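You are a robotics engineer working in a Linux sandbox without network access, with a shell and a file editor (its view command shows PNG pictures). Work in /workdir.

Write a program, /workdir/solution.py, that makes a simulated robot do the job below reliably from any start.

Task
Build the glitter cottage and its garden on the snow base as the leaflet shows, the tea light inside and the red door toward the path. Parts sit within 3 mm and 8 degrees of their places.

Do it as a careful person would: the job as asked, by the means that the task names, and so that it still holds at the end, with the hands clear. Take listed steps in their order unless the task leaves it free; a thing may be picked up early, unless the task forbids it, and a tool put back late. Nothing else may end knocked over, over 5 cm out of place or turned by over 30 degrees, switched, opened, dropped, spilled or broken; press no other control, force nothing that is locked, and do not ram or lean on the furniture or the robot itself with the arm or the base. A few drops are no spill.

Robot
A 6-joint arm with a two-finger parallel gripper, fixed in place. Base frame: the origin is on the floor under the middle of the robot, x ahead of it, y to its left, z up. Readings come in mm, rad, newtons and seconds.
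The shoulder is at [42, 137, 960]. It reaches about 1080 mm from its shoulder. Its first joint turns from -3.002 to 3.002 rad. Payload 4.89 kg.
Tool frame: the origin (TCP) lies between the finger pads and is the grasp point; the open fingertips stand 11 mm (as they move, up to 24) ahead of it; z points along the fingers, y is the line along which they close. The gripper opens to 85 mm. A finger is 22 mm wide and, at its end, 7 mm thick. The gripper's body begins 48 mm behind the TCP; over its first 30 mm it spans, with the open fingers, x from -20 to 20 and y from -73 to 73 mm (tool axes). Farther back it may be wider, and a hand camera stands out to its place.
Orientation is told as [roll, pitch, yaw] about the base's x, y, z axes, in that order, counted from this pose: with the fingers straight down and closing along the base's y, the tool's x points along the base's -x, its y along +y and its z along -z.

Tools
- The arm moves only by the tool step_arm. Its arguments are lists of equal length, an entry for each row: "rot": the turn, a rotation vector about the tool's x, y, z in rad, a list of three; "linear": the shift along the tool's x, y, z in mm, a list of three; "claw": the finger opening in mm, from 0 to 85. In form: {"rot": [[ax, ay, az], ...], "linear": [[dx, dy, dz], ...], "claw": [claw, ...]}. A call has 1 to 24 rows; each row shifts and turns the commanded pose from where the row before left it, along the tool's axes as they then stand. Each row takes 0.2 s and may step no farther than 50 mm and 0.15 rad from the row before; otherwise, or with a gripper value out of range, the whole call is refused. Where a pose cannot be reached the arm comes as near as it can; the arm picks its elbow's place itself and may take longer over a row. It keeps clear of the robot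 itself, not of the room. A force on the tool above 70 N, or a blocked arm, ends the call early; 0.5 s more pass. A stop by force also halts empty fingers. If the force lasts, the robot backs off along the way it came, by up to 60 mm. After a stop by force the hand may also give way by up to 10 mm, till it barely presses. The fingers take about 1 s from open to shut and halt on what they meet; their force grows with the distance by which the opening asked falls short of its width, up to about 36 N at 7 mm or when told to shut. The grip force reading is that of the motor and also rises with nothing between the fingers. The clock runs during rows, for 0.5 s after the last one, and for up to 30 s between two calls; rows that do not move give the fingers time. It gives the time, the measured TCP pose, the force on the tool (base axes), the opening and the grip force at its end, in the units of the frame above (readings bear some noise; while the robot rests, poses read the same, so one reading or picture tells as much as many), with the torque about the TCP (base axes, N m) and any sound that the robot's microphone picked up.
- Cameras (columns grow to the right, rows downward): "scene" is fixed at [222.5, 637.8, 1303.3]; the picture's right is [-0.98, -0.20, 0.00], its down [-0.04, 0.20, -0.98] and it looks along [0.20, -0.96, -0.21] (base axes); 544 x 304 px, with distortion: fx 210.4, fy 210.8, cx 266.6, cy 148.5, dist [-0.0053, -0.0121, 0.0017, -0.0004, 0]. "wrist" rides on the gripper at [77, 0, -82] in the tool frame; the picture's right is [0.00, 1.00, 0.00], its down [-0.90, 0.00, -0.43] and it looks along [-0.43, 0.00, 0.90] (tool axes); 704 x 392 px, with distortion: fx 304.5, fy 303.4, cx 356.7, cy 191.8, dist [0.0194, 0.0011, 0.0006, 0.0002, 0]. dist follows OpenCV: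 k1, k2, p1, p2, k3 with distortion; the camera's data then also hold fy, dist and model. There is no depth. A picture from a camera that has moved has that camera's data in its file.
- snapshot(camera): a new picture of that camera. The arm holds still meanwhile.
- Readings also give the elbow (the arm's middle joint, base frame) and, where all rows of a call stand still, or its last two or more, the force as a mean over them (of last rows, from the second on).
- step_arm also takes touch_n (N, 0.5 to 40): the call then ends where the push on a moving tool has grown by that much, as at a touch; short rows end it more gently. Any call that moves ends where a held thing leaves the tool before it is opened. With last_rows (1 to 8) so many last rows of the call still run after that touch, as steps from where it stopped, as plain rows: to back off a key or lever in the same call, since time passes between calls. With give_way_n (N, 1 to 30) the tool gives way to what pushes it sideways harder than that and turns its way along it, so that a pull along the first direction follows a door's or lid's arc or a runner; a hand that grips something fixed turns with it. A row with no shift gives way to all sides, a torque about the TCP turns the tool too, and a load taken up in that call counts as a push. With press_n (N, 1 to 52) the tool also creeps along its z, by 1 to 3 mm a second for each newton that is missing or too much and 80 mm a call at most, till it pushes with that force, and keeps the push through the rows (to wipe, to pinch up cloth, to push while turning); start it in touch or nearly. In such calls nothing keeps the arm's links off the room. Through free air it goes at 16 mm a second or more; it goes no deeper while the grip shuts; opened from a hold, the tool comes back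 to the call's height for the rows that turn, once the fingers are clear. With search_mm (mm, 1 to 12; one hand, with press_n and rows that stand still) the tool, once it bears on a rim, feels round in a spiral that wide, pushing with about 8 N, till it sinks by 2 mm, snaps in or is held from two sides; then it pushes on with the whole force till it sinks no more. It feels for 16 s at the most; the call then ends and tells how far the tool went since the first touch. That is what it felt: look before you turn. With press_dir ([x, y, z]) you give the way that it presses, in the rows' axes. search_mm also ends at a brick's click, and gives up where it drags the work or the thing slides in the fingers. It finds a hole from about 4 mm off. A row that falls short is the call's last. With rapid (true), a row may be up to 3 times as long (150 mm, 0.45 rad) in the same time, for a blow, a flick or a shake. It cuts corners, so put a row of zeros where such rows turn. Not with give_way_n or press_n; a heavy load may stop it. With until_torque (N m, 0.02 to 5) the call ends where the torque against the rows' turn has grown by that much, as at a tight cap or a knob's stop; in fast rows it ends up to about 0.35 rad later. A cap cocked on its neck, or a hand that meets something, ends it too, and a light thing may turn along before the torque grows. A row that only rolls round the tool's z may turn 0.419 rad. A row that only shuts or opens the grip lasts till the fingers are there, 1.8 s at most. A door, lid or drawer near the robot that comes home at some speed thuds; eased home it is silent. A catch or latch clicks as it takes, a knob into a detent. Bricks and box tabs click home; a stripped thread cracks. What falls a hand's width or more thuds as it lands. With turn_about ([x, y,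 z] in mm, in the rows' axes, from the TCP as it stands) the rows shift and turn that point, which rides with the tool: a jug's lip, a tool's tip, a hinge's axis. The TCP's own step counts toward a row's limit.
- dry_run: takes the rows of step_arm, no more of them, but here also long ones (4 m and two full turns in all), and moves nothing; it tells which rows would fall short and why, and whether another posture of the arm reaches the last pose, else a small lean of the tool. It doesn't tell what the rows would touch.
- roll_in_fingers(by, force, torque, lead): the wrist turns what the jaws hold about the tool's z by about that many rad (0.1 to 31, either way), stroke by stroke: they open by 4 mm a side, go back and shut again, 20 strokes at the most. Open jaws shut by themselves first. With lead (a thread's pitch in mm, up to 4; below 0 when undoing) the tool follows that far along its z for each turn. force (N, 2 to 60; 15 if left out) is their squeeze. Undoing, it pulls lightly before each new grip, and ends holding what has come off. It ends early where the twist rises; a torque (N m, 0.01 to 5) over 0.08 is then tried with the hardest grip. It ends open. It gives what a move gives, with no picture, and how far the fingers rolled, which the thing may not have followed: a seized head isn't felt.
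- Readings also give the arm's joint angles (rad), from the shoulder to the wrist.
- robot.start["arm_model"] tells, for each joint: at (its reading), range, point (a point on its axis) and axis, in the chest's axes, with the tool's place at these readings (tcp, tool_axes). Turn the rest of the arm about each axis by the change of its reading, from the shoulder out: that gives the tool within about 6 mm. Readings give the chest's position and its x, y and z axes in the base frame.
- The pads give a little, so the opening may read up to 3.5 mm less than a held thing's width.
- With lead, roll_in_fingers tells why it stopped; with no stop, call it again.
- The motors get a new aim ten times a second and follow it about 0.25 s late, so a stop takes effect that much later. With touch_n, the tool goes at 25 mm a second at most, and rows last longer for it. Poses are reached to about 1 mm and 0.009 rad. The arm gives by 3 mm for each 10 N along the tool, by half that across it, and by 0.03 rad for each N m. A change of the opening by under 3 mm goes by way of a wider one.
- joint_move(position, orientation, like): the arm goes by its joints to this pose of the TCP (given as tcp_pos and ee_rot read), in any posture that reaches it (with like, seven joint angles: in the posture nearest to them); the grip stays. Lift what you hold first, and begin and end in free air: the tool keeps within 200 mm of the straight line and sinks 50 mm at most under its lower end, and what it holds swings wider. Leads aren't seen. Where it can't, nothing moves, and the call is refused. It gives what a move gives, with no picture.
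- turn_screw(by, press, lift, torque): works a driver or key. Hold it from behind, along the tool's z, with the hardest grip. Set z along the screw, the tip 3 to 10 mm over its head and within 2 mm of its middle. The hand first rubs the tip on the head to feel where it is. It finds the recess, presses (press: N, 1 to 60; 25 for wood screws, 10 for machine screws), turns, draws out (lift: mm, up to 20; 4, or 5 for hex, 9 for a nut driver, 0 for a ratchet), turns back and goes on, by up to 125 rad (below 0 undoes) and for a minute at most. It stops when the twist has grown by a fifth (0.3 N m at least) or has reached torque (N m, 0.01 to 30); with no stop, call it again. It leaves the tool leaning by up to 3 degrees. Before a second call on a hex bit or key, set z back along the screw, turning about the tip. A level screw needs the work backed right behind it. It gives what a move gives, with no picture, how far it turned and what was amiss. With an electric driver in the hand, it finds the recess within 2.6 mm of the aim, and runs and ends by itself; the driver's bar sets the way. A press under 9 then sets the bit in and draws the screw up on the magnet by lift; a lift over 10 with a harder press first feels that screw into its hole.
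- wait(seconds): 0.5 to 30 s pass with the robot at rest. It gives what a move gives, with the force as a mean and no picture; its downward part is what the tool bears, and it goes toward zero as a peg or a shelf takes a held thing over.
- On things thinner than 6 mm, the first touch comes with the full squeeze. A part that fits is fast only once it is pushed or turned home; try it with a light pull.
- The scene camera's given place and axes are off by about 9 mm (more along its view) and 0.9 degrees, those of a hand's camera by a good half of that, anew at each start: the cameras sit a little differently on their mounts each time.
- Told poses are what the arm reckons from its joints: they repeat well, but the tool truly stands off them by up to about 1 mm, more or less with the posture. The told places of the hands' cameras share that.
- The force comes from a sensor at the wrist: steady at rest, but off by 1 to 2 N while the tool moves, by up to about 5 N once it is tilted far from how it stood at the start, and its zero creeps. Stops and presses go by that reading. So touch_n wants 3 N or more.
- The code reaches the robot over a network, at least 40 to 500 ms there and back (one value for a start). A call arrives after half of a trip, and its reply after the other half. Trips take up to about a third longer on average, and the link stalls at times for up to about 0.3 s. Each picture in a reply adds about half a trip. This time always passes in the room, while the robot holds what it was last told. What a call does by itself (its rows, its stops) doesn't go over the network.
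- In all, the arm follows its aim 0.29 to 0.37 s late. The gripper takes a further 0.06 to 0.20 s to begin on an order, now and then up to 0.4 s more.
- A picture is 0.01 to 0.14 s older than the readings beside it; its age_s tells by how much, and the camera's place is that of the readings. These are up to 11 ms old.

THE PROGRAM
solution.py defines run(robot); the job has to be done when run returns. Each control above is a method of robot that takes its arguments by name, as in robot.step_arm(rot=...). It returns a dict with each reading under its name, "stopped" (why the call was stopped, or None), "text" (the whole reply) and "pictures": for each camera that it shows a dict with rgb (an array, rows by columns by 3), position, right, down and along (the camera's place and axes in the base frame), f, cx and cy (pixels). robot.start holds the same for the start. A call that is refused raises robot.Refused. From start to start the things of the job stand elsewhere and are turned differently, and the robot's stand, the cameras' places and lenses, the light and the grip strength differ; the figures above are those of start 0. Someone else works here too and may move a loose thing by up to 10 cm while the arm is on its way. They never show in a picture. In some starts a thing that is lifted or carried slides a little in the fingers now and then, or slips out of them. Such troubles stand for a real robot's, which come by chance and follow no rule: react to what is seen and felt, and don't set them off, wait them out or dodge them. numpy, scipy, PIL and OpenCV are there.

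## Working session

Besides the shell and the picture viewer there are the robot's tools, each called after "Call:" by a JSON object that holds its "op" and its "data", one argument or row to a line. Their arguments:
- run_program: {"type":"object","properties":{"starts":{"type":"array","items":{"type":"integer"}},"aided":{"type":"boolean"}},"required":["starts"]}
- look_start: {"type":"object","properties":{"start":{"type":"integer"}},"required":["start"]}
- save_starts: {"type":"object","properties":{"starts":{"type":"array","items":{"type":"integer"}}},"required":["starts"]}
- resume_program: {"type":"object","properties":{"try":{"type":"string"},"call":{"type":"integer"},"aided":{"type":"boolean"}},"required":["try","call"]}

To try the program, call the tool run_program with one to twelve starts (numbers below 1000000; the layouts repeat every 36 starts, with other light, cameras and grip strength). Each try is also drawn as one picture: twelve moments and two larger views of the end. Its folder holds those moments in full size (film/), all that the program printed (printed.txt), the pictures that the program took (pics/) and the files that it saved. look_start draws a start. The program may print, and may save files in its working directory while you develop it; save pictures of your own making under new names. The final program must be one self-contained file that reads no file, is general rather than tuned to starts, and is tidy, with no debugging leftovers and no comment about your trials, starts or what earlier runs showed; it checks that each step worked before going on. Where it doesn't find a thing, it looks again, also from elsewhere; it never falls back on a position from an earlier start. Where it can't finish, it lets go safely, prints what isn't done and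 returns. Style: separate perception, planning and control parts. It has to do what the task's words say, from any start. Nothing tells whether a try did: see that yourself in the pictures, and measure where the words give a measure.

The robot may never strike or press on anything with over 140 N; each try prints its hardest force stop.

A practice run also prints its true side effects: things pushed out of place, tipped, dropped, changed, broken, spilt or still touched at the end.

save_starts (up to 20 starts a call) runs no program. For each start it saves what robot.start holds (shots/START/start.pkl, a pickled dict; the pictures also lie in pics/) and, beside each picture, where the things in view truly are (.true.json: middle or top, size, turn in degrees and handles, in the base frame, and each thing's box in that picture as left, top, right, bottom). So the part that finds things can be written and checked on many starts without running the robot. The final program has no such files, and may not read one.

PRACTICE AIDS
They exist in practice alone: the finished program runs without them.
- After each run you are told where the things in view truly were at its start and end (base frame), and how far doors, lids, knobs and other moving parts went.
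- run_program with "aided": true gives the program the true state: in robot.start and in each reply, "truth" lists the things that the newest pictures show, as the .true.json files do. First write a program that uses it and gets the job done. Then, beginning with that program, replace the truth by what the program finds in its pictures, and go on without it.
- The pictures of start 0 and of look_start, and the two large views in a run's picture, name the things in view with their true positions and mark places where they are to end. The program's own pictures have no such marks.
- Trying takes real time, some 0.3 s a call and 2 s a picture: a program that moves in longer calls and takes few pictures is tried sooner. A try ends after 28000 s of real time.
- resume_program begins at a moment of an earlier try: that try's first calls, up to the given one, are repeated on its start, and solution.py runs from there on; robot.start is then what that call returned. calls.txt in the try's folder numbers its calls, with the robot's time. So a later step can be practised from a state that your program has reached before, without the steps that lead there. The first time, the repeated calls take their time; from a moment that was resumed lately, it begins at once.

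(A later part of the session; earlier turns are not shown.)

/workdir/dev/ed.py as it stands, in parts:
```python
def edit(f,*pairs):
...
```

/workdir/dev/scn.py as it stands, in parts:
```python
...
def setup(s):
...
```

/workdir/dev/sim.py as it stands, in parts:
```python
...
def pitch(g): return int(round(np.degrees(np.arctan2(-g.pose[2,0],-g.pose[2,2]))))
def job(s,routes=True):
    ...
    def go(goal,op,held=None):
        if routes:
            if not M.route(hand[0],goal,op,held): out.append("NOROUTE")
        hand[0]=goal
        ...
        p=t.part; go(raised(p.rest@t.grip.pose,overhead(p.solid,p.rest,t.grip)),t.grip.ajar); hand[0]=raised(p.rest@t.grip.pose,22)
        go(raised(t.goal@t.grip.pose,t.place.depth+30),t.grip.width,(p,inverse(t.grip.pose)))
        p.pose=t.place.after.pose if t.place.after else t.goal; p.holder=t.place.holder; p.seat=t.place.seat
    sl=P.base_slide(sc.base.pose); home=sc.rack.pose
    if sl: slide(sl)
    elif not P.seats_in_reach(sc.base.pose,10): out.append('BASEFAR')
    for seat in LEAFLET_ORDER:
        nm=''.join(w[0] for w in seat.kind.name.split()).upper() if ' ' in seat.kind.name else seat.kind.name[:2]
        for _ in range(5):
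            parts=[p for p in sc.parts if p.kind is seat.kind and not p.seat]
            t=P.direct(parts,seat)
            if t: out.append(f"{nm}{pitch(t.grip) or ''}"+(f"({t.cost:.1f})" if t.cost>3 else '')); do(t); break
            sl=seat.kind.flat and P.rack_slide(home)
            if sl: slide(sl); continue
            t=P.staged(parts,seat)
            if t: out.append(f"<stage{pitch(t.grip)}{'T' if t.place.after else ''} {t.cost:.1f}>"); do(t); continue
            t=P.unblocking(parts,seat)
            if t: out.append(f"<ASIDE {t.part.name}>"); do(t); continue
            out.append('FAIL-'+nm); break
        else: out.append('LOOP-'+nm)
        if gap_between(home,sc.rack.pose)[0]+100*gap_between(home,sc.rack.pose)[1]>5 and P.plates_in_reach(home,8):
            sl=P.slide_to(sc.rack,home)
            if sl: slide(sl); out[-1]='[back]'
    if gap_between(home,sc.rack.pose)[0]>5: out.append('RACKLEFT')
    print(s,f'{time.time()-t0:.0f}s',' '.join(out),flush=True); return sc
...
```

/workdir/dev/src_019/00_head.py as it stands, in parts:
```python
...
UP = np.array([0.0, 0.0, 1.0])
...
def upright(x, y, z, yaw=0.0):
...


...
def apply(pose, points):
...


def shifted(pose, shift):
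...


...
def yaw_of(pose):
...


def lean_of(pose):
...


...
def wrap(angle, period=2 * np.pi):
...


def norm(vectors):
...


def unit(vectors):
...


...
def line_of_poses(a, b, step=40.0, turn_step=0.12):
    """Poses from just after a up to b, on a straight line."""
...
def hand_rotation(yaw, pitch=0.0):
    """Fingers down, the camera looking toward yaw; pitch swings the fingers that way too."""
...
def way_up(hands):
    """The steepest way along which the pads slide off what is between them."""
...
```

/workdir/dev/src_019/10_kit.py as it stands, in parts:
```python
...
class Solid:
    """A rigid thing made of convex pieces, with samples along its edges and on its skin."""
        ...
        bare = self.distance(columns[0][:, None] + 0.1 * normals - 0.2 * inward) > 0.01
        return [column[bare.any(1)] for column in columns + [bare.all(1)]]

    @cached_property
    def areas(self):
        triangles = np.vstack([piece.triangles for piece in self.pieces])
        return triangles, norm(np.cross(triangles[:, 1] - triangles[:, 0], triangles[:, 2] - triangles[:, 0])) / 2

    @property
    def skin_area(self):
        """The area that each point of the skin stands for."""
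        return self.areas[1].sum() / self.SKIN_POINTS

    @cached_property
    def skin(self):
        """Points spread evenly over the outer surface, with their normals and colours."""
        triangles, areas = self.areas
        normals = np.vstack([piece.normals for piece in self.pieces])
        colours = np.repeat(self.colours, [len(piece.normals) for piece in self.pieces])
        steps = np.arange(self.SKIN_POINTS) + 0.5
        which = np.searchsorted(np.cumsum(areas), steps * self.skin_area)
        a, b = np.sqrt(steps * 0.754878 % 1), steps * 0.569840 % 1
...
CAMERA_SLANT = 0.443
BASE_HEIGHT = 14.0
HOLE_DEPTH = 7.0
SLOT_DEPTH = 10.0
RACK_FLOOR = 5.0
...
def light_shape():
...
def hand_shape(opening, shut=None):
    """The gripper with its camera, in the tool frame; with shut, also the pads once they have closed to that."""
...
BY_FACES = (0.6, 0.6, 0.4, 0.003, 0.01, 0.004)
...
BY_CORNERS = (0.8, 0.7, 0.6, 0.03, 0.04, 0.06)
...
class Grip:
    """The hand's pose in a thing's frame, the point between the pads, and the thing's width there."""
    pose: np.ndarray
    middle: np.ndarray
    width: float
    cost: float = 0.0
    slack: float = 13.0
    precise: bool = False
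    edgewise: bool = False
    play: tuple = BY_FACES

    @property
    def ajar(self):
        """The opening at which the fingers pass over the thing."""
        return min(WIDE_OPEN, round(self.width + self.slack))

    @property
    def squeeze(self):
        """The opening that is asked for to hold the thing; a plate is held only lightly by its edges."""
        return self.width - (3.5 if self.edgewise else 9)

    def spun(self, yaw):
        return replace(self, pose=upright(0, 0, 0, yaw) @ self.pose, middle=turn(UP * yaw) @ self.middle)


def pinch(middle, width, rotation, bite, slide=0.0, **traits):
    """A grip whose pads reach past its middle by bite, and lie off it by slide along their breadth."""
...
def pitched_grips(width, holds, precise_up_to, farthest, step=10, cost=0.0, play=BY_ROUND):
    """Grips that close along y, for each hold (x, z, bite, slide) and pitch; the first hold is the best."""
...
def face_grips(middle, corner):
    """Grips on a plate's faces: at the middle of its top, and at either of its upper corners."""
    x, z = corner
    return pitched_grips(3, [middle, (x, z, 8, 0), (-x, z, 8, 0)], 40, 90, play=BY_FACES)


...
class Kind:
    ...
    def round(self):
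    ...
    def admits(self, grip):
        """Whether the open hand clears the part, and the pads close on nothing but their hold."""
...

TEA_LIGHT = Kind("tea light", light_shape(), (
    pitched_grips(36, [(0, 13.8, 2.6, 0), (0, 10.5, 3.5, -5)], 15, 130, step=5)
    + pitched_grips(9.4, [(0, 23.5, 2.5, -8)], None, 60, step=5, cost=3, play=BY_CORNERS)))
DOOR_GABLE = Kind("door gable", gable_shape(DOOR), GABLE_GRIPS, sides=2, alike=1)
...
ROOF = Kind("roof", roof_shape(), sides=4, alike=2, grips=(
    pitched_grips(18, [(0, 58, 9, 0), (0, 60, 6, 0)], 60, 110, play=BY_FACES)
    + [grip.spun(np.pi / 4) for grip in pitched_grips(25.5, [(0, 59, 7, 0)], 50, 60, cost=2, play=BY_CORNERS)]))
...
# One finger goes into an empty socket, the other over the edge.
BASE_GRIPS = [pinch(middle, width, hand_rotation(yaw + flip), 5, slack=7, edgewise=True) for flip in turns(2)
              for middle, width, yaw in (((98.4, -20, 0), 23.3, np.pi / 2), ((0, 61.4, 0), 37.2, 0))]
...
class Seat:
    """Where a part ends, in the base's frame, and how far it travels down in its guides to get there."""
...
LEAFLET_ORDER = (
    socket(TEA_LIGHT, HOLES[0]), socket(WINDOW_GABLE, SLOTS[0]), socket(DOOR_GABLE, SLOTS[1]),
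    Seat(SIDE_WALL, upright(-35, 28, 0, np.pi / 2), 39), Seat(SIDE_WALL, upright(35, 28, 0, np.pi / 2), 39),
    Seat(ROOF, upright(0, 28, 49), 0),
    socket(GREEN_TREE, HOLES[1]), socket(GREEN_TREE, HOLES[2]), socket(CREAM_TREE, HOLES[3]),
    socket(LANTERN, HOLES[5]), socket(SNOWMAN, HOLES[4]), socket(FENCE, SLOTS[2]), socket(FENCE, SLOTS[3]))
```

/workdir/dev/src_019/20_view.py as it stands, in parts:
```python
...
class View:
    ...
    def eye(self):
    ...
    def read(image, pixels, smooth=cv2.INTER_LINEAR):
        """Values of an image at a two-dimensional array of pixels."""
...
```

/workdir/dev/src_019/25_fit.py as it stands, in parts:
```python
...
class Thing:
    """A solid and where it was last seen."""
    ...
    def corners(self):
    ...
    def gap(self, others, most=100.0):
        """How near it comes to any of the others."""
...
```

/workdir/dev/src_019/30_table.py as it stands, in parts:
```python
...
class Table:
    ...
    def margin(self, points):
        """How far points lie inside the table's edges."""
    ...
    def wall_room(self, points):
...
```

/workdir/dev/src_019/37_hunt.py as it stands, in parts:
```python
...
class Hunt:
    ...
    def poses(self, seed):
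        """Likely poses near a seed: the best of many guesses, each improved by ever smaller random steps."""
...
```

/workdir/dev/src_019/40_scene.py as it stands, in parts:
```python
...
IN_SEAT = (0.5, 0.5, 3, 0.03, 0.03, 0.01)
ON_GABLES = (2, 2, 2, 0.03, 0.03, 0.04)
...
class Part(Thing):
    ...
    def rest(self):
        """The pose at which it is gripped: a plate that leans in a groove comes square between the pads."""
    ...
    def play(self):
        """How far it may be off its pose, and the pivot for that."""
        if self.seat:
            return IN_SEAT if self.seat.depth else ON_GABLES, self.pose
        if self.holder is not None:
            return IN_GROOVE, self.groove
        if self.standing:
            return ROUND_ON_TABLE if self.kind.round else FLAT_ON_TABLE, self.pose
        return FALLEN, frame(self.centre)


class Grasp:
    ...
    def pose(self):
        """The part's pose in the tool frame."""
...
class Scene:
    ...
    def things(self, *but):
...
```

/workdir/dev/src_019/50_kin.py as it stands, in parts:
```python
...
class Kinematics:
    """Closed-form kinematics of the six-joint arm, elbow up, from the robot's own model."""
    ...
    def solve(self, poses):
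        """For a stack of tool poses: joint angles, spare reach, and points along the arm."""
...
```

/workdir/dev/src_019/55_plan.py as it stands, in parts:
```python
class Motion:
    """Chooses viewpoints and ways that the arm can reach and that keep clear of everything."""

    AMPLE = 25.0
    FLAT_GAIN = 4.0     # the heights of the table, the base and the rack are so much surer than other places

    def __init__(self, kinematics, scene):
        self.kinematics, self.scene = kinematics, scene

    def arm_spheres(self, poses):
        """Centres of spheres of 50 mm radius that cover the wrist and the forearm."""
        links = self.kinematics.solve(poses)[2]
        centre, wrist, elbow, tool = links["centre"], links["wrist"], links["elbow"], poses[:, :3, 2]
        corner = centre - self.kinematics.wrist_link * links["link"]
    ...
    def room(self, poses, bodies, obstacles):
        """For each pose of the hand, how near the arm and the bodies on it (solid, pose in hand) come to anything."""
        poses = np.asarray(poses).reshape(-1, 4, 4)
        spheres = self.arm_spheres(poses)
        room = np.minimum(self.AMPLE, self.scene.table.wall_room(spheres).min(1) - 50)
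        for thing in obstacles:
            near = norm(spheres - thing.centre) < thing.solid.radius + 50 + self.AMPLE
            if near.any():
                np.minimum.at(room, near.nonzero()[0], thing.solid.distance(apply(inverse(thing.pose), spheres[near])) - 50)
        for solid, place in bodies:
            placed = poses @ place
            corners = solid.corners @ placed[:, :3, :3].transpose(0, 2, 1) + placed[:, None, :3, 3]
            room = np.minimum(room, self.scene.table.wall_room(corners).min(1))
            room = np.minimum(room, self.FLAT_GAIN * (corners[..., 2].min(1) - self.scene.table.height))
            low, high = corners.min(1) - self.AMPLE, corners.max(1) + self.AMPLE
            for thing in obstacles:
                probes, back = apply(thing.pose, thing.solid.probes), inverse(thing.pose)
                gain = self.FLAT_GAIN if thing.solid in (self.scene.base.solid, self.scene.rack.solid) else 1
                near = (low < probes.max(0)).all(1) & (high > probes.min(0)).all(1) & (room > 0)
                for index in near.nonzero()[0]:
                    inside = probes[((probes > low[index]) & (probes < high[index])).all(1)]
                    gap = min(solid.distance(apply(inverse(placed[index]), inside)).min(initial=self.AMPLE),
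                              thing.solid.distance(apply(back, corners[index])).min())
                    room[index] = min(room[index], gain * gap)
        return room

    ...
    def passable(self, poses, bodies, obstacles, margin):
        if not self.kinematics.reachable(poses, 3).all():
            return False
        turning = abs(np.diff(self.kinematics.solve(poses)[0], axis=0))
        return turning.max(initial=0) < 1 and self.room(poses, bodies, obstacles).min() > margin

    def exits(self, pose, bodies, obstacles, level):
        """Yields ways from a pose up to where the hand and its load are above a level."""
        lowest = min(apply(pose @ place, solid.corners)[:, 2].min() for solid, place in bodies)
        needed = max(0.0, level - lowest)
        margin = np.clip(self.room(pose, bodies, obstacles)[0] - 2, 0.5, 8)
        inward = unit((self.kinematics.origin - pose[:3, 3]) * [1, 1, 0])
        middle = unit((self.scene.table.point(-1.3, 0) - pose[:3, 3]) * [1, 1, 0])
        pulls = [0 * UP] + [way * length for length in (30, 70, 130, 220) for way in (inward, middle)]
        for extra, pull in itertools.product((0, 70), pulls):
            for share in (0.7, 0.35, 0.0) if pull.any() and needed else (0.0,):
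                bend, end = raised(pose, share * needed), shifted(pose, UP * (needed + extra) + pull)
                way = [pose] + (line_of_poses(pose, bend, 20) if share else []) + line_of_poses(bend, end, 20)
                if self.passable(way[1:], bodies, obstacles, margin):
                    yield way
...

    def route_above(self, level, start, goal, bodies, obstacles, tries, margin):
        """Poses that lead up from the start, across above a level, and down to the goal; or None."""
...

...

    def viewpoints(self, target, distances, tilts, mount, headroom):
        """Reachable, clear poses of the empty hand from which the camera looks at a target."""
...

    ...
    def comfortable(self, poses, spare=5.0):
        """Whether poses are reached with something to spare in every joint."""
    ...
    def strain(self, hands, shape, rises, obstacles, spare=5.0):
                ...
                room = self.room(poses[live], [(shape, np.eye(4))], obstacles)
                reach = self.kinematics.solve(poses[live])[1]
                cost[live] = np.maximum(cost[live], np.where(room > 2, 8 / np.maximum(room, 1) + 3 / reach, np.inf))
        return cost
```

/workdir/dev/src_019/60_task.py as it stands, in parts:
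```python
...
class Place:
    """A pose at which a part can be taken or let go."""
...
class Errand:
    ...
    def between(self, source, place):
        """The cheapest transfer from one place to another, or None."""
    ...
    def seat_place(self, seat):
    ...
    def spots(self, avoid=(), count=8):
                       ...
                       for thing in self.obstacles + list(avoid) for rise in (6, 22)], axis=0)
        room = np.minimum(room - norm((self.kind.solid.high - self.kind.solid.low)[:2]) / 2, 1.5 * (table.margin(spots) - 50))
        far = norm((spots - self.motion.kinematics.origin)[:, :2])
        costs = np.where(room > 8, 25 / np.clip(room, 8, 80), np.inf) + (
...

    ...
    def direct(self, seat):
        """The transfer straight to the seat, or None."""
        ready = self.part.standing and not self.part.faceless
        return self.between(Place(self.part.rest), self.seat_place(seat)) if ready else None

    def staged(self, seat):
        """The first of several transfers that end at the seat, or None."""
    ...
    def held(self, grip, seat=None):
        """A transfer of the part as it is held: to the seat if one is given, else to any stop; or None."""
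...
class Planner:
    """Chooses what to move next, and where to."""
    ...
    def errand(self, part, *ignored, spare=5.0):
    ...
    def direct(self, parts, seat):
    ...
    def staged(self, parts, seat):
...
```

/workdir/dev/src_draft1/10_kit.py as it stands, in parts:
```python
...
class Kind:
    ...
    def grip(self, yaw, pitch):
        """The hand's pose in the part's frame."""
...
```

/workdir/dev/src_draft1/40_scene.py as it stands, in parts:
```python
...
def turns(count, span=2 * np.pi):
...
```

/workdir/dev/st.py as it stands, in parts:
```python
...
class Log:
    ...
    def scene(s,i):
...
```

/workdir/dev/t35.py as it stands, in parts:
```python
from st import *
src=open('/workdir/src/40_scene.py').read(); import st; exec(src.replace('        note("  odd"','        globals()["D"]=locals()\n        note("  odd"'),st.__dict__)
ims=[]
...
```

```bash
cd /workdir/dev && cat > t44.py <<'E'
from st import *
L=Log('019_start12'); sc=L.scene(145); k=Kinematics(L.R.start); m=Motion(k,sc); P=Planner(m)
g=[p for p in sc.parts if p.kind is DOOR_GABLE][0]; print(g.holder,g.standing,g.centre,np.degrees(lean_of(g.pose)))
e=P.errand(g); here=Place(g.rest)
for row in g.kind.rows:
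    for gr in row:
        if not np.isfinite(gr.cost): continue
        h=g.rest@gr.pose
        if h[2,2]>-0.5: continue
        c=m.comfortable(h[None])[0]; sh=hand_shape(gr.ajar,round(gr.width))
        rooms=[(round(float(m.room(shifted(h,r*way_up(h)),[(sh,np.eye(4))],[o])[0]),1),o.name) for o in e.obstacles for r in (0,20,45)]
        print(gr.middle.round(),round(np.degrees(np.arccos(-h[2,2]))),c,k.solve(h[None])[0][0,4].round(2),min(rooms))
E
timeout 200 python t44.py 2>&1 | head -50
```

```text
None False [872.02 307.95 798.71] 24.810790299654066
[ 0.  0. 84.] 25 True 1.67 (3.6, 'side wall')
[ 0.  0. 84.] 25 True 1.67 (3.6, 'side wall')
[ 0.  0. 84.] 27 True 1.86 (1.7, 'side wall')
[ 0.  0. 84.] 27 True 1.48 (1.7, 'side wall')
[30.  0. 60.] 25 True 1.66 (-3.5, 'side wall')
[-30.   0.  60.] 25 True 1.69 (-3.1, 'side wall')
[-30.   0.  60.] 25 True 1.69 (-3.1, 'side wall')
[30. -0. 60.] 25 True 1.66 (-3.5, 'side wall')
[ 0.  0. 84.] 31 True 2.04 (0.7, 'side wall')
[ 0.  0. 84.] 32 True 1.28 (0.7, 'side wall')
[ 0.  0. 84.] 27 True 1.48 (1.7, 'side wall')
[ 0.  0. 84.] 27 True 1.86 (1.7, 'side wall')
[30.  0. 60.] 27 True 1.85 (-3.5, 'side wall')
[-30.   0.  60.] 27 True 1.49 (-3.1, 'side wall')
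[-30.   0.  60.] 27 True 1.88 (-3.1, 'side wall')
[30. -0. 60.] 27 True 1.46 (-3.5, 'side wall')
[ 0.  0. 84.] 38 True 2.21 (0.4, 'side wall')
[ 0.  0. 84.] 38 True 1.08 (0.1, 'side wall')
[30.  0. 60.] 31 True 2.03 (-3.5, 'side wall')
[-30.   0.  60.] 32 True 1.29 (-3.1, 'side wall')
[-30.   0.  60.] 31 True 2.05 (-3.2, 'side wall')
[30. -0. 60.] 32 True 1.26 (-3.5, 'side wall')
[ 0.  0. 84.] 46 True 2.37 (0.8, 'side wall')
[ 0.  0. 84.] 46 True 0.88 (-10.1, 'window gable')
[30.  0. 60.] 27 True 1.46 (-3.5, 'side wall')
[-30.   0.  60.] 27 True 1.88 (-3.1, 'side wall')
[-30.   0.  60.] 27 True 1.49 (-3.1, 'side wall')
[30. -0. 60.] 27 True 1.85 (-3.5, 'side wall')
[ 0.  0. 84.] 32 True 1.28 (0.7, 'side wall')
[ 0.  0. 84.] 31 True 2.04 (0.7, 'side wall')
[30.  0. 60.] 38 True 2.21 (-3.5, 'side wall')
[-30.   0.  60.] 38 True 1.1 (-3.1, 'side wall')
[-30.   0.  60.] 38 True 2.22 (-3.2, 'side wall')
[30. -0. 60.] 38 True 1.06 (-3.5, 'side wall')
[ 0.  0. 84.] 54 True 2.51 (1.0, 'side wall')
[ 0.  0. 84.] 54 True 0.69 (-18.6, 'window gable')
[ 0.  0. 84.] 38 True 1.08 (0.1, 'side wall')
[ 0.  0. 84.] 38 True 2.21 (0.4, 'side wall')
[30.  0. 60.] 46 True 2.37 (-3.5, 'side wall')
[-30.   0.  60.] 46 True 0.9 (-3.1, 'side wall')
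[-30.   0.  60.] 46 True 2.37 (-3.3, 'side wall')
[30. -0. 60.] 46 True 0.86 (-3.5, 'side wall')
[30.  0. 60.] 32 True 1.26 (-3.5, 'side wall')
[-30.   0.  60.] 31 True 2.05 (-3.2, 'side wall')
[-30.   0.  60.] 32 True 1.29 (-3.1, 'side wall')
[30. -0. 60.] 31 True 2.03 (-3.5, 'side wall')
[ 0.  0. 84.] 46 True 0.88 (0.5, 'side wall')
[ 0.  0. 84.] 46 True 2.37 (0.8, 'side wall')
[30.  0. 60.] 54 True 2.51 (-3.5, 'side wall')
```

```bash
cd /workdir/dev && cat > /tmp/e1.py <<'E'
from ed import *
# ---- kit
edit('10_kit.py',
'''    slack: float = 13.0
    precise: bool = False''','''    slack: float = 13.0
    precise: bool = False''',
'''BASE_GRIPS = [pinch(middle, width, hand_rotation(yaw + flip), 5, slack=7, edgewise=True) for flip in turns(2)''',
'''BASE_GRIPS = [pinch(middle, width, hand_rotation(yaw + flip), 5, slack=7) for flip in turns(2)''',
'''    @property
    def squeeze(self):
        """The opening that is asked for to hold the thing; a plate is held only lightly by its edges."""
        return self.width - (3.5 if self.edgewise else 9)

''','',
'''    """Grips on a plate's faces: at the middle of its top, and at either of its upper corners."""
    x, z = corner
    return pitched_grips(3, [middle, (x, z, 8, 0), (-x, z, 8, 0)], 40, 90, play=BY_FACES)''',
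'''    """Grips on a plate's faces: at the middle of its top, at its upper corners, and from below at its lower ones."""
    x, z = corner
    below = pitched_grips(3, [(x, 9, 7, 0), (-x, 9, 7, 0)], None, 180, step=15, play=BY_FACES)
    return (pitched_grips(3, [middle, (x, z, 8, 0), (-x, z, 8, 0)], 40, 90, play=BY_FACES)
            + [grip for grip in below if grip.pose[0, 2] * grip.middle[0] < 1 and grip.pose[2, 2] > -0.6])''',
'Seat(ROOF, upright(0, 28, 49), 0)','Seat(ROOF, upright(0, 28, 49), 14)')
edit('40_scene.py','return IN_SEAT if self.seat.depth else ON_GABLES, self.pose','return ON_GABLES if self.kind is ROOF else IN_SEAT, self.pose')
# ---- planner
edit('55_plan.py',
'''        self.kinematics, self.scene = kinematics, scene
''','''        self.kinematics, self.scene = kinematics, scene
        self.margin = self.MARGIN
''',
'''    AMPLE = 25.0
''','''    AMPLE = 25.0
    MARGIN = 2.0        # the least room for a hand that grips; less is accepted when there is no other way
''',
"np.clip(self.room(pose, bodies, obstacles)[0] - 2, 0.5, 8)","np.clip(self.room(pose, bodies, obstacles)[0] - 2, self.margin - 1.5, 8)",
"np.where(room > 2, 8 / np.maximum(room, 1) + 3 / reach, np.inf))","np.where(room > self.margin, tightness + 3 / reach, np.inf))",
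'''                reach = self.kinematics.solve(poses[live])[1]
''','''                reach = self.kinematics.solve(poses[live])[1]
                tightness = 8 / np.maximum(room, 1) + np.maximum(1 - room, 0)
''')
edit('60_task.py',
'''        ready = self.part.standing and not self.part.faceless
        return self.between(Place(self.part.rest), self.seat_place(seat)) if ready else None''',
'''        return None if self.part.faceless else self.between(Place(self.part.rest), self.seat_place(seat))''',
'''        room = np.minimum(room - norm((self.kind.solid.high - self.kind.solid.low)[:2]) / 2, 1.5 * (table.margin(spots) - 50))
''','''        room = np.minimum(room, table.margin(spots) - 35) - norm(self.kind.solid.high - self.kind.solid.low) / 2 * 0.8
''')
E
timeout 20 python /tmp/e1.py; sed -n 1,40p scn.py; cat > t45.py <<'E'
from sim import *
sc,P=setup(17); M=P.motion; t=[p for p in sc.parts if p.kind is TEA_LIGHT][0]; print(t.centre, sc.table.pose[:3,3], sc.table.half, sc.table.wall_gaps, sc.leaflet.pose[:3,3])
for mg in (2,0,-2,-4):
    M.margin=mg; t0=time.time(); tr=P.direct([t],LEAFLET_ORDER[0]) or P.staged([t],LEAFLET_ORDER[0])
    print(mg, tr and (tr.cost,pitch(tr.grip),tr.grip.width,tr.grip.middle,np.degrees(yaw_of(t.pose@tr.grip.pose))), time.time()-t0)
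    if tr:
        h=t.pose@tr.grip.pose; sh=hand_shape(tr.grip.ajar,round(tr.grip.width))
        print([(o.name,[round(float(M.room(shifted(h,r*way_up(h)),[(sh,np.eye(4))],[o] if o else [])[0]),1) for r in (0,20,45)]) for o in [sc.leaflet,sc.base]], M.kinematics.solve(h)[1])
E
timeout 280 python t45.py
```

```text
from common import *
load("0","1","2","3","4","5","6")
def note(*a): pass
SC=pickle.load(open('/workdir/dev/scenes.pkl','rb'))
def setup(s):
    d=SC[s]; sc=Scene(); sc.table=Table(*d['table'])
    for t,p in zip([sc.base,sc.rack,sc.leaflet]+sc.parts,d['poses']): t.pose=p.copy()
    for p in sc.parts:
        p.nose_seen=True
        if p.kind.flat: p.holder=sc.rack
    sc.table.learn_walls(sc.rack,sc.things(sc.leaflet))
    return sc,Planner(Motion(Kinematics(d["start"]),sc))
COL={'white':(250,250,250),'wood':(80,140,190),'paper':(200,225,235),'blue':(190,130,60),'pink':(170,130,230),'red':(30,30,170),'fir':(40,90,20),'straw':(150,200,220),'black':(0,0,0),'socket':(120,150,170),'hand':(90,90,90)}
def top(sc,label='',k=.55,extra=()):
    im=np.full((int(680*k),int(880*k),3),60,'u1'); T=inverse(sc.table.pose)
    def px(P): q=apply(T,P); return np.round(np.c_[440-q[:,1],290-q[:,0]]*k).astype('i4')
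    cv2.fillConvexPoly(im,px(np.array([sc.table.point(a,b) for a,b in((-1,-1),(-1,1),(1,1),(1,-1))])),(110,130,80))
    P=[(apply(t.pose,p.corners),p.colour) for t in list(sc.things())+list(extra) for p in t.solid.pieces if p.colour!='shade']
    for c,col in sorted(P,key=lambda a:a[0][:,2].max()):
        h=cv2.convexHull(px(c)); cv2.fillConvexPoly(im,h,COL.get(col,(215,215,215))); cv2.polylines(im,[h],True,tuple(int(.7*x) for x in COL.get(col,(215,215,215))))
    a=np.linspace(-2,2,200)
    for r in (922,1033): cv2.polylines(im,[px(np.c_[60+r*np.cos(a),r*np.sin(a),0*a])],False,(0,0,255))
    cv2.putText(im,str(label),(5,20),0,.6,(255,255,255),2); return im
if __name__=='__main__':
    cv2.imwrite('/workdir/view/a.png',sheet([top(setup(int(s))[0],s) for s in sys.argv[1:]],4))
[1095.74 -238.86  766.29] [948.    18.   749.46] [258. 368.] [-4. -4.] [1012.5    40.    749.46]
2 None 1.333357572555542
0 None 0.2848987579345703
-2 None 0.26787543296813965
-4 None 0.2628898620605469Traceback (most recent call last):
  File "/tmp/e1.py", line 1, in <module>
    from ed import *
ModuleNotFoundError: No module named 'ed'
```

```bash
cd /workdir/dev && cp /tmp/e1.py e.py && timeout 20 python e.py; timeout 280 python t45.py; timeout 100 python scn.py 17 4 9 33
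```

```text
[1095.74 -238.86  766.29] [948.    18.   749.46] [258. 368.] [-4. -4.] [1012.5    40.    749.46]
2 None 1.309990406036377
0 None 0.283245325088501
-2 (np.float64(17.319974571726235), 50, 9.4, array([ 0. ,  0. , 23.5]), np.float64(159.99923613886077)) 0.5709261894226074
[('leaflet', [-4.2, -1.3, 6.2]), ('snow base', [13.6, 13.6, 13.6])] [19.12]
-4 (np.float64(17.287337757900467), 45, 36, array([ 0. ,  0. , 13.8]), np.float64(159.9993593867089)) 0.9272809028625488
[('leaflet', [-0.7, -2.7, -3.8]), ('snow base', [11.9, 11.9, 11.9])] [14.79]
```

View /workdir/view/a.png

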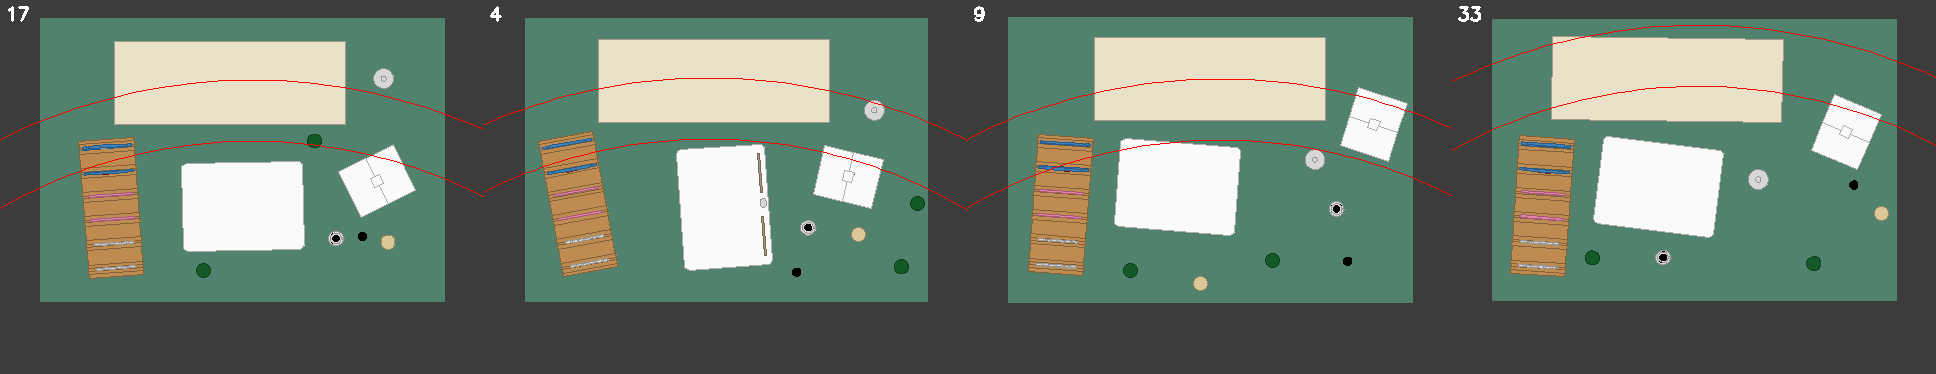

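```bash
cd /workdir/dev && cat > t46.py <<'E'
from sim import *
sc,P=setup(17); M=P.motion; t=[p for p in sc.parts if p.kind is TEA_LIGHT][0]
res=[]
for slack in (13,7):
  sh=hand_shape(36+slack,36)
  for pit in range(38,62,2):
    for z,bite,slide in ((13.8,2.6,0),(10.5,3.5,-5),(12,2,5),(13,0,0),(11,-1,-4)):
      g=pinch((0,0,z),36,hand_rotation(0,np.radians(pit)),bite,slide,slack=slack)
      if not TEA_LIGHT.admits(g): continue
      for yaw in range(-36,-4,2):
        h=upright(*t.pose[:3,3],np.radians(yaw))@g.pose; H=np.array([shifted(h,r*way_up(h)) for r in (0,20,45)])
        if not M.comfortable(H,3).all(): continue
        sc.table.wall_gaps[:]=50; L=M.room(H,[(sh,np.eye(4))],[sc.leaflet]).min(); sc.table.wall_gaps[:]=0
        C=np.vstack([apply(x,sh.corners) for x in H]); W=sc.table.wall_room(C).min(); A=(sc.table.wall_room(M.arm_spheres(H))-50).min()
        res.append((min(L,W,A),slack,pit,z,bite,slide,yaw,L,W,A,h))
res.sort(key=lambda r:-r[0])
for r in res[:8]+[x for x in res if x[1]==13][:4]: print(np.round(r[:-1],1))
h=res[0][-1]; sh=hand_shape(36+res[0][1],36)
for i,p in enumerate(sh.pieces):
    s=Solid([p]); print(i,p.corners.min(0).round(),p.corners.max(0).round(),[round(Thing('',s,shifted(h,r*way_up(h))).gap([sc.leaflet]),1) for r in (0,45)], sc.table.wall_room(apply(h,p.corners)).min().round(1))
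E
timeout 280 python t46.py
```

```text
[ -2.1   7.   40.   12.    2.    5.  -14.   -2.1  60.5  -1.1]
[ -2.4  13.   42.   12.    2.    5.  -32.   -2.4  77.1  44.3]
[ -2.4   7.   42.   12.    2.    5.  -32.   -2.4  79.3  44.3]
[ -2.4   7.   42.   12.    2.    5.  -14.   -2.4  61.1  -0.1]
[ -2.5  13.   48.   13.8   2.6   0.  -34.   -2.5  79.1  54.8]
[ -2.5  13.   48.   13.8   2.6   0.  -32.   -2.5  77.3  49.7]
[ -2.5   7.   48.   13.8   2.6   0.  -34.   -2.5  81.2  54.8]
[ -2.5   7.   48.   13.8   2.6   0.  -32.   -2.5  79.5  49.7]
[ -2.4  13.   42.   12.    2.    5.  -32.   -2.4  77.1  44.3]
[ -2.5  13.   48.   13.8   2.6   0.  -34.   -2.5  79.1  54.8]
[ -2.5  13.   48.   13.8   2.6   0.  -32.   -2.5  77.3  49.7]
[ -2.7  13.   48.   13.8   2.6   0.  -30.   -2.7  75.6  44.6]
0 [-11. -30. -16.] [ 11. -22.  22.] [np.float64(68.7), np.float64(71.5)] 81.7
1 [-11.  22. -16.] [11. 30. 22.] [np.float64(33.0), np.float64(26.4)] 98.1
2 [-14. -52. -35.] [ 14. -24.  -6.] [np.float64(70.7), np.float64(73.5)] 65.7
3 [-14.  24. -35.] [14. 52. -6.] [np.float64(17.2), np.float64(7.2)] 112.0
4 [-14. -66. -82.] [ 14. -42. -25.] [np.float64(87.6), np.float64(81.5)] 60.5
5 [-14.  42. -82.] [ 14.  66. -25.] [np.float64(-5.0), np.float64(2.5)] 119.5
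6 [-20. -34. -80.] [ 20.  -7. -18.] [np.float64(55.8), np.float64(55.8)] 80.9
7 [-20.   7. -80.] [ 20.  34. -18.] [np.float64(25.1), np.float64(22.0)] 115.0
8 [-11. -27. -15.] [ 11. -18.  23.] [np.float64(65.2), np.float64(68.0)] 85.0
9 [-11.  18. -15.] [11. 27. 23.] [np.float64(34.1), np.float64(27.8)] 98.4
10 [ -37.  -37. -150.] [ 37.  37. -82.] [np.float64(17.5), np.float64(33.7)] 90.0
11 [-30. -38. -82.] [ 30.  38. -62.] [np.float64(12.6), np.float64(20.8)] 82.5
12 [  60.  -22. -120.] [102.  22. -72.] [np.float64(28.0), np.float64(40.1)] 116.3
13 [  30.  -15. -148.] [  90.   15. -105.] [np.float64(42.6), np.float64(56.7)] 122.7
14 [ -64.  -24. -118.] [-30.  24. -68.] [np.float64(31.6), np.float64(34.6)] 90.8
```

```bash
cd /workdir/dev && cp src_019/55_plan.py ../src/55_plan.py && cat > e.py <<'E'
from ed import *
edit('55_plan.py',
'''        self.kinematics, self.scene = kinematics, scene
''','''        self.kinematics, self.scene = kinematics, scene
        self.brush = 0.0    # by how much the hand's generous shape may overlap light things, when there is no other way
''',
"room[index] = min(room[index], gain * gap)","room[index] = min(room[index], self.FLAT_GAIN * gap if flat else gap + self.brush)",
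"gain = self.FLAT_GAIN if thing.solid in (self.scene.base.solid, self.scene.rack.solid) else 1","flat = thing.solid in (self.scene.base.solid, self.scene.rack.solid)")
between('55_plan.py','    def route_above(','    def viewpoints(','''    def crossings(self, start, goal, loaded):
        """Yields level ways between two poses; with a load also detours, and only such as stay over the table."""
        sweep = self.kinematics.sweep(start, goal, 30)
        if not loaded:
            yield sweep
            return
        table, side = self.scene.table, unit(np.cross(UP, goal[:3, 3] - start[:3, 3]))
        least = min(70, table.margin(np.array([start[:3, 3], goal[:3, 3]])).min() - 5)
        for detour, way in itertools.product((0, 40, -40, 80, -80, 130, -130), (line_of_poses(start, goal, 30), sweep)):
            shares = np.linspace(0, 1, len(way) + 1)[1:]
            bulges = detour * np.minimum(1, 3 * np.minimum(shares, 1 - shares))
            corners = [start] + [shifted(pose, side * bulge) for pose, bulge in zip(way, bulges)]
            poses = [pose for a, b in zip(corners, corners[1:]) for pose in line_of_poses(a, b, 20, 0.13)]
            if table.margin(np.array(poses)[:, :3, 3]).min() > least:
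                yield poses

    def route_above(self, level, start, goal, bodies, obstacles, tries, margin):
        """Poses that lead up from the start, across above a level, and down to the goal; or None."""
        outs, ins = (self.exits(pose, bodies, obstacles, level) for pose in (start, goal))
        ways_out, ways_in = [], []
        for _ in range(tries):
            ways_out += itertools.islice(outs, 1)
            ways_in += itertools.islice(ins, 1)
            pairs = [(out, back) for out in ways_out[-1:] for back in ways_in] + [
                (out, back) for out in ways_out[:-1] for back in ways_in[-1:]]
            for out, back in pairs:
                ends = self.room([out[-1], back[-1]], bodies, obstacles) - 2
                for crossing in self.crossings(out[-1], back[-1], len(bodies) > 1):
                    away = norm(np.array(crossing)[:, None, :3, 3] - [out[-1][:3, 3], back[-1][:3, 3]])
                    if self.passable(crossing, bodies, obstacles, np.minimum(margin, (ends + away / 8).min(1))):
                        return out[1:] + out[-1:] + crossing + back[::-1]
        return None

    def route(self, start, goal, opening, held=None):
        """Poses that lead from start to goal: over the top of everything, or with a load as low as is safe; or None."""
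        bodies, obstacles = self.bodies(opening, held), self.scene.things(*([held[0]] if held else []))
        top = self.scene.table.height + HOUSE_HEIGHT + 20
        if held:
            top = max([top - 70] + [part.corners[:, 2].max() + 20 for part in obstacles if isinstance(part, Part)])
        for level in [*np.arange(self.scene.table.height + 30, top - 10, 20)] * bool(held) + [top]:
            route = self.route_above(level, start, goal, bodies, obstacles, 14 if level == top else 1, 15)
            if route:
                return route
        return None

''')
edit('55_plan.py',"return turning.max(initial=0) < 1 and self.room(poses, bodies, obstacles).min() > margin","return turning.max(initial=0) < 1 and (self.room(poses, bodies, obstacles) > margin).all()")
edit('10_kit.py','BASE_HEIGHT = 14.0\n','BASE_HEIGHT = 14.0\nHOUSE_HEIGHT = 132.0\n',
'''TEA_LIGHT = Kind("tea light", light_shape(), (
    pitched_grips(36, [(0, 13.8, 2.6, 0), (0, 10.5, 3.5, -5)], 15, 130, step=5)
    + pitched_grips(9.4, [(0, 23.5, 2.5, -8)], None, 60, step=5, cost=3, play=BY_CORNERS)))''',
'''TEA_LIGHT = Kind("tea light", light_shape(), pitched_grips(36, [(0, 13.8, 2.6, 0), (0, 10.5, 3.5, -5)], 15, 130, step=5))''')
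E
timeout 20 python e.py; python - <<'E'
s=open('/workdir/dev/sim.py').read()
s=s.replace('''            if not M.route(hand[0],goal,op,held): out.append("NOROUTE")''','''            r=M.route(hand[0],goal,op,held)
            if not r: out.append("NOROUTE")
            elif held:
                low=[apply(x@held[1],held[0].solid.corners)[:,2].min()-sc.table.height for x in r]; out.append("h%d/%d"%(max(low),norm(np.diff(np.array(r)[:,:3,3],axis=0)).sum()/10))''')
s=s.replace("            out.append('FAIL-'+nm); break","            if M.brush<6: M.brush+=3; out.append('brush'); continue\n            out.append('FAIL-'+nm); break").replace("        for _ in range(5):\n","        M.brush=0\n        for _ in range(7):\n")
open('/workdir/dev/sim.py','w').write(s)
E
(timeout 280 python sim.py 17 0 8 > /tmp/s1 2>&1 &  timeout 280 python sim.py 3 24 9 > /tmp/s2 2>&1; wait); cat /tmp/s1 /tmp/s2
```

```text
17 14s brush brush FAIL-TL [rack 0mm -8d] WG40 h43/22 [back] DG10 h90/35 SW h82/21 SW h123/39 ro10 h123/49 GT10 h43/19 GT10 h43/7 CT20 h110/48 la10 h70/31 sn10 h43/9 fe(3.9) h43/18 fe h70/34
0 12s <stage20 2.8> h90/28 TL h44/18 WG h44/21 DG h44/20 SW h83/19 SW h124/36 ro40 h124/56 GT10 h44/21 GT10 h70/29 CT10 h90/51 la10 h44/20 sn10 h44/13 fe(3.4) h44/18 fe h44/27
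8 15s [snow base 25mm -0d] <stage20 2.9> h90/57 TL h43/16 [rack 0mm -8d] WG40 h43/33 [back] DG30 h43/23 SW h90/32 SW h110/37 ro30(4.1) h123/44 GT h90/27 GT10 h90/25 CT10(4.0) h90/49 la10 h110/43 sn10 h90/37 fe(3.0) h43/22 fe h43/17
3 11s TL h43/23 WG h43/22 DG h43/23 SW h82/25 SW h123/39 ro h123/38 GT10 h110/43 GT10 h43/21 CT10 h90/59 la10 h43/32 sn20 h43/20 fe(3.6) h43/19 fe h70/37
24 15s [snow base 25mm -0d] TL h43/21 [rack 0mm -25d] WG40 h70/32 DG30 h43/20 [back] SW h123/37 <stage30 1.7> h44/4 SW h82/20 ro30 h123/60 GT20 h43/23 GT30 h151/65 CT20 h43/27 la h110/40 sn10 h151/49 fe(3.1) h90/38 fe h43/16
9 8s TL h44/24 WG40 h44/21 DG10 h44/21 SW h83/20 SW h125/37 ro30(4.2) h125/52 GT h45/23 GT10 h44/19 CT10 h44/22 la10 h44/36 sn20 h44/20 fe(4.2) h44/15 fe h70/33
```

```bash
cd /workdir/dev && cat > t45.py <<'E'
from sim import *
sc,P=setup(17); M=P.motion; t=[p for p in sc.parts if p.kind is TEA_LIGHT][0]
M.brush=6; e=P.errand(t); here=Place(t.rest)
for row in t.kind.rows:
    if 35<pitch(row[0])<60:
        H=np.array([t.rest@g.pose for g in row]); sh=hand_shape(49,36)
        for g,h in zip(row,H):
            y=np.degrees(wrap(yaw_of(h)-np.pi)); Hs=np.array([shifted(h,r*way_up(h)) for r in (0,20,45)])
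            if -45<y<-5 and M.comfortable(Hs).all():
                S=M.arm_spheres(Hs); print(pitch(row[0]),g.middle[2],round(y),g.cost<99,M.room(Hs,[(sh,np.eye(4))],e.obstacles).round(1),'arm',M.room(Hs,[],e.obstacles).round(1),'leaf',M.room(Hs,[(sh,np.eye(4))],[sc.leaflet]).round(1))
E
timeout 280 python t45.py
```

```text
40 13.799999999999999 -20 True [2.  1.3 2.3] arm [8.2 8.2 8.2] leaf [5.2 1.3 2.3]
40 13.8 -10 True [-15.9 -15.9 -15.9] arm [-15.9 -15.9 -15.9] leaf [-15.9 -15.9 -15.9]
45 13.8 -30 True [-0.3  3.6  4.3] arm [ 7.5 13.9 25. ] leaf [-0.3  3.6  4.3]
45 13.799999999999999 -20 True [-3.3  2.8  2.2] arm [-3.3  4.5 11.9] leaf [5.3 3.3 2.2]
45 13.8 -10 True [-14.7 -14.7 -14.7] arm [-14.7 -14.7 -14.7] leaf [-14.7 -14.7 -14.7]
50 13.8 -30 True [-21.4   0.4   4.9] arm [-9.9  0.4 20.4] leaf [-21.4   3.3   4.9]
50 13.799999999999999 -20 True [-21.4  -1.    2.2] arm [-17.7   2.3   3.3] leaf [-21.4   3.3   2.2]
50 13.8 -10 True [-21.4 -14.  -14. ] arm [-20.6 -14.  -14. ] leaf [-21.4 -14.  -14. ]
55 13.8 -30 True [-68.6 -13.4  -2.2] arm [-33.4 -13.4  -2.2] leaf [-68.6   3.3   8.1]
55 13.799999999999999 -20 True [-68.6 -22.5   2.3] arm [-33.7 -22.5   2.5] leaf [-68.6   3.2   2.3]
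55 13.8 -10 True [-68.6 -25.5 -13.8] arm [-33.3 -25.5 -13.8] leaf [-68.6 -13.8 -13.8]
45 10.499999999999998 -20 True [-6.3  2.8  1.5] arm [-6.3  6.  10.5] leaf [4.6 3.9 1.5]
45 10.5 -10 True [-15.5 -15.5 -15.5] arm [-15.5 -15.5 -15.5] leaf [-15.5 -15.5 -15.5]
50 10.5 -30 True [-21.6   2.3   5. ] arm [-9.9  2.3 18.8] leaf [-21.6   3.9   5. ]
50 10.499999999999998 -20 True [-21.6   0.4   1.5] arm [-17.7   0.4   4. ] leaf [-21.6   3.9   1.5]
50 10.5 -10 True [-21.6 -14.8 -14.8] arm [-20.7 -14.8 -14.8] leaf [-21.6 -14.8 -14.8]
55 10.5 -30 True [-67.5 -13.1  -0.3] arm [-32.5 -13.1  -0.3] leaf [-67.5   3.9   8. ]
55 10.499999999999998 -20 True [-67.5 -22.2   1.7] arm [-33.2 -22.2   2.8] leaf [-67.5   3.7   1.7]
55 10.5 -10 True [-67.5 -25.3 -14.5] arm [-33.1 -25.3 -14.5] leaf [-67.5 -14.5 -14.5]
```

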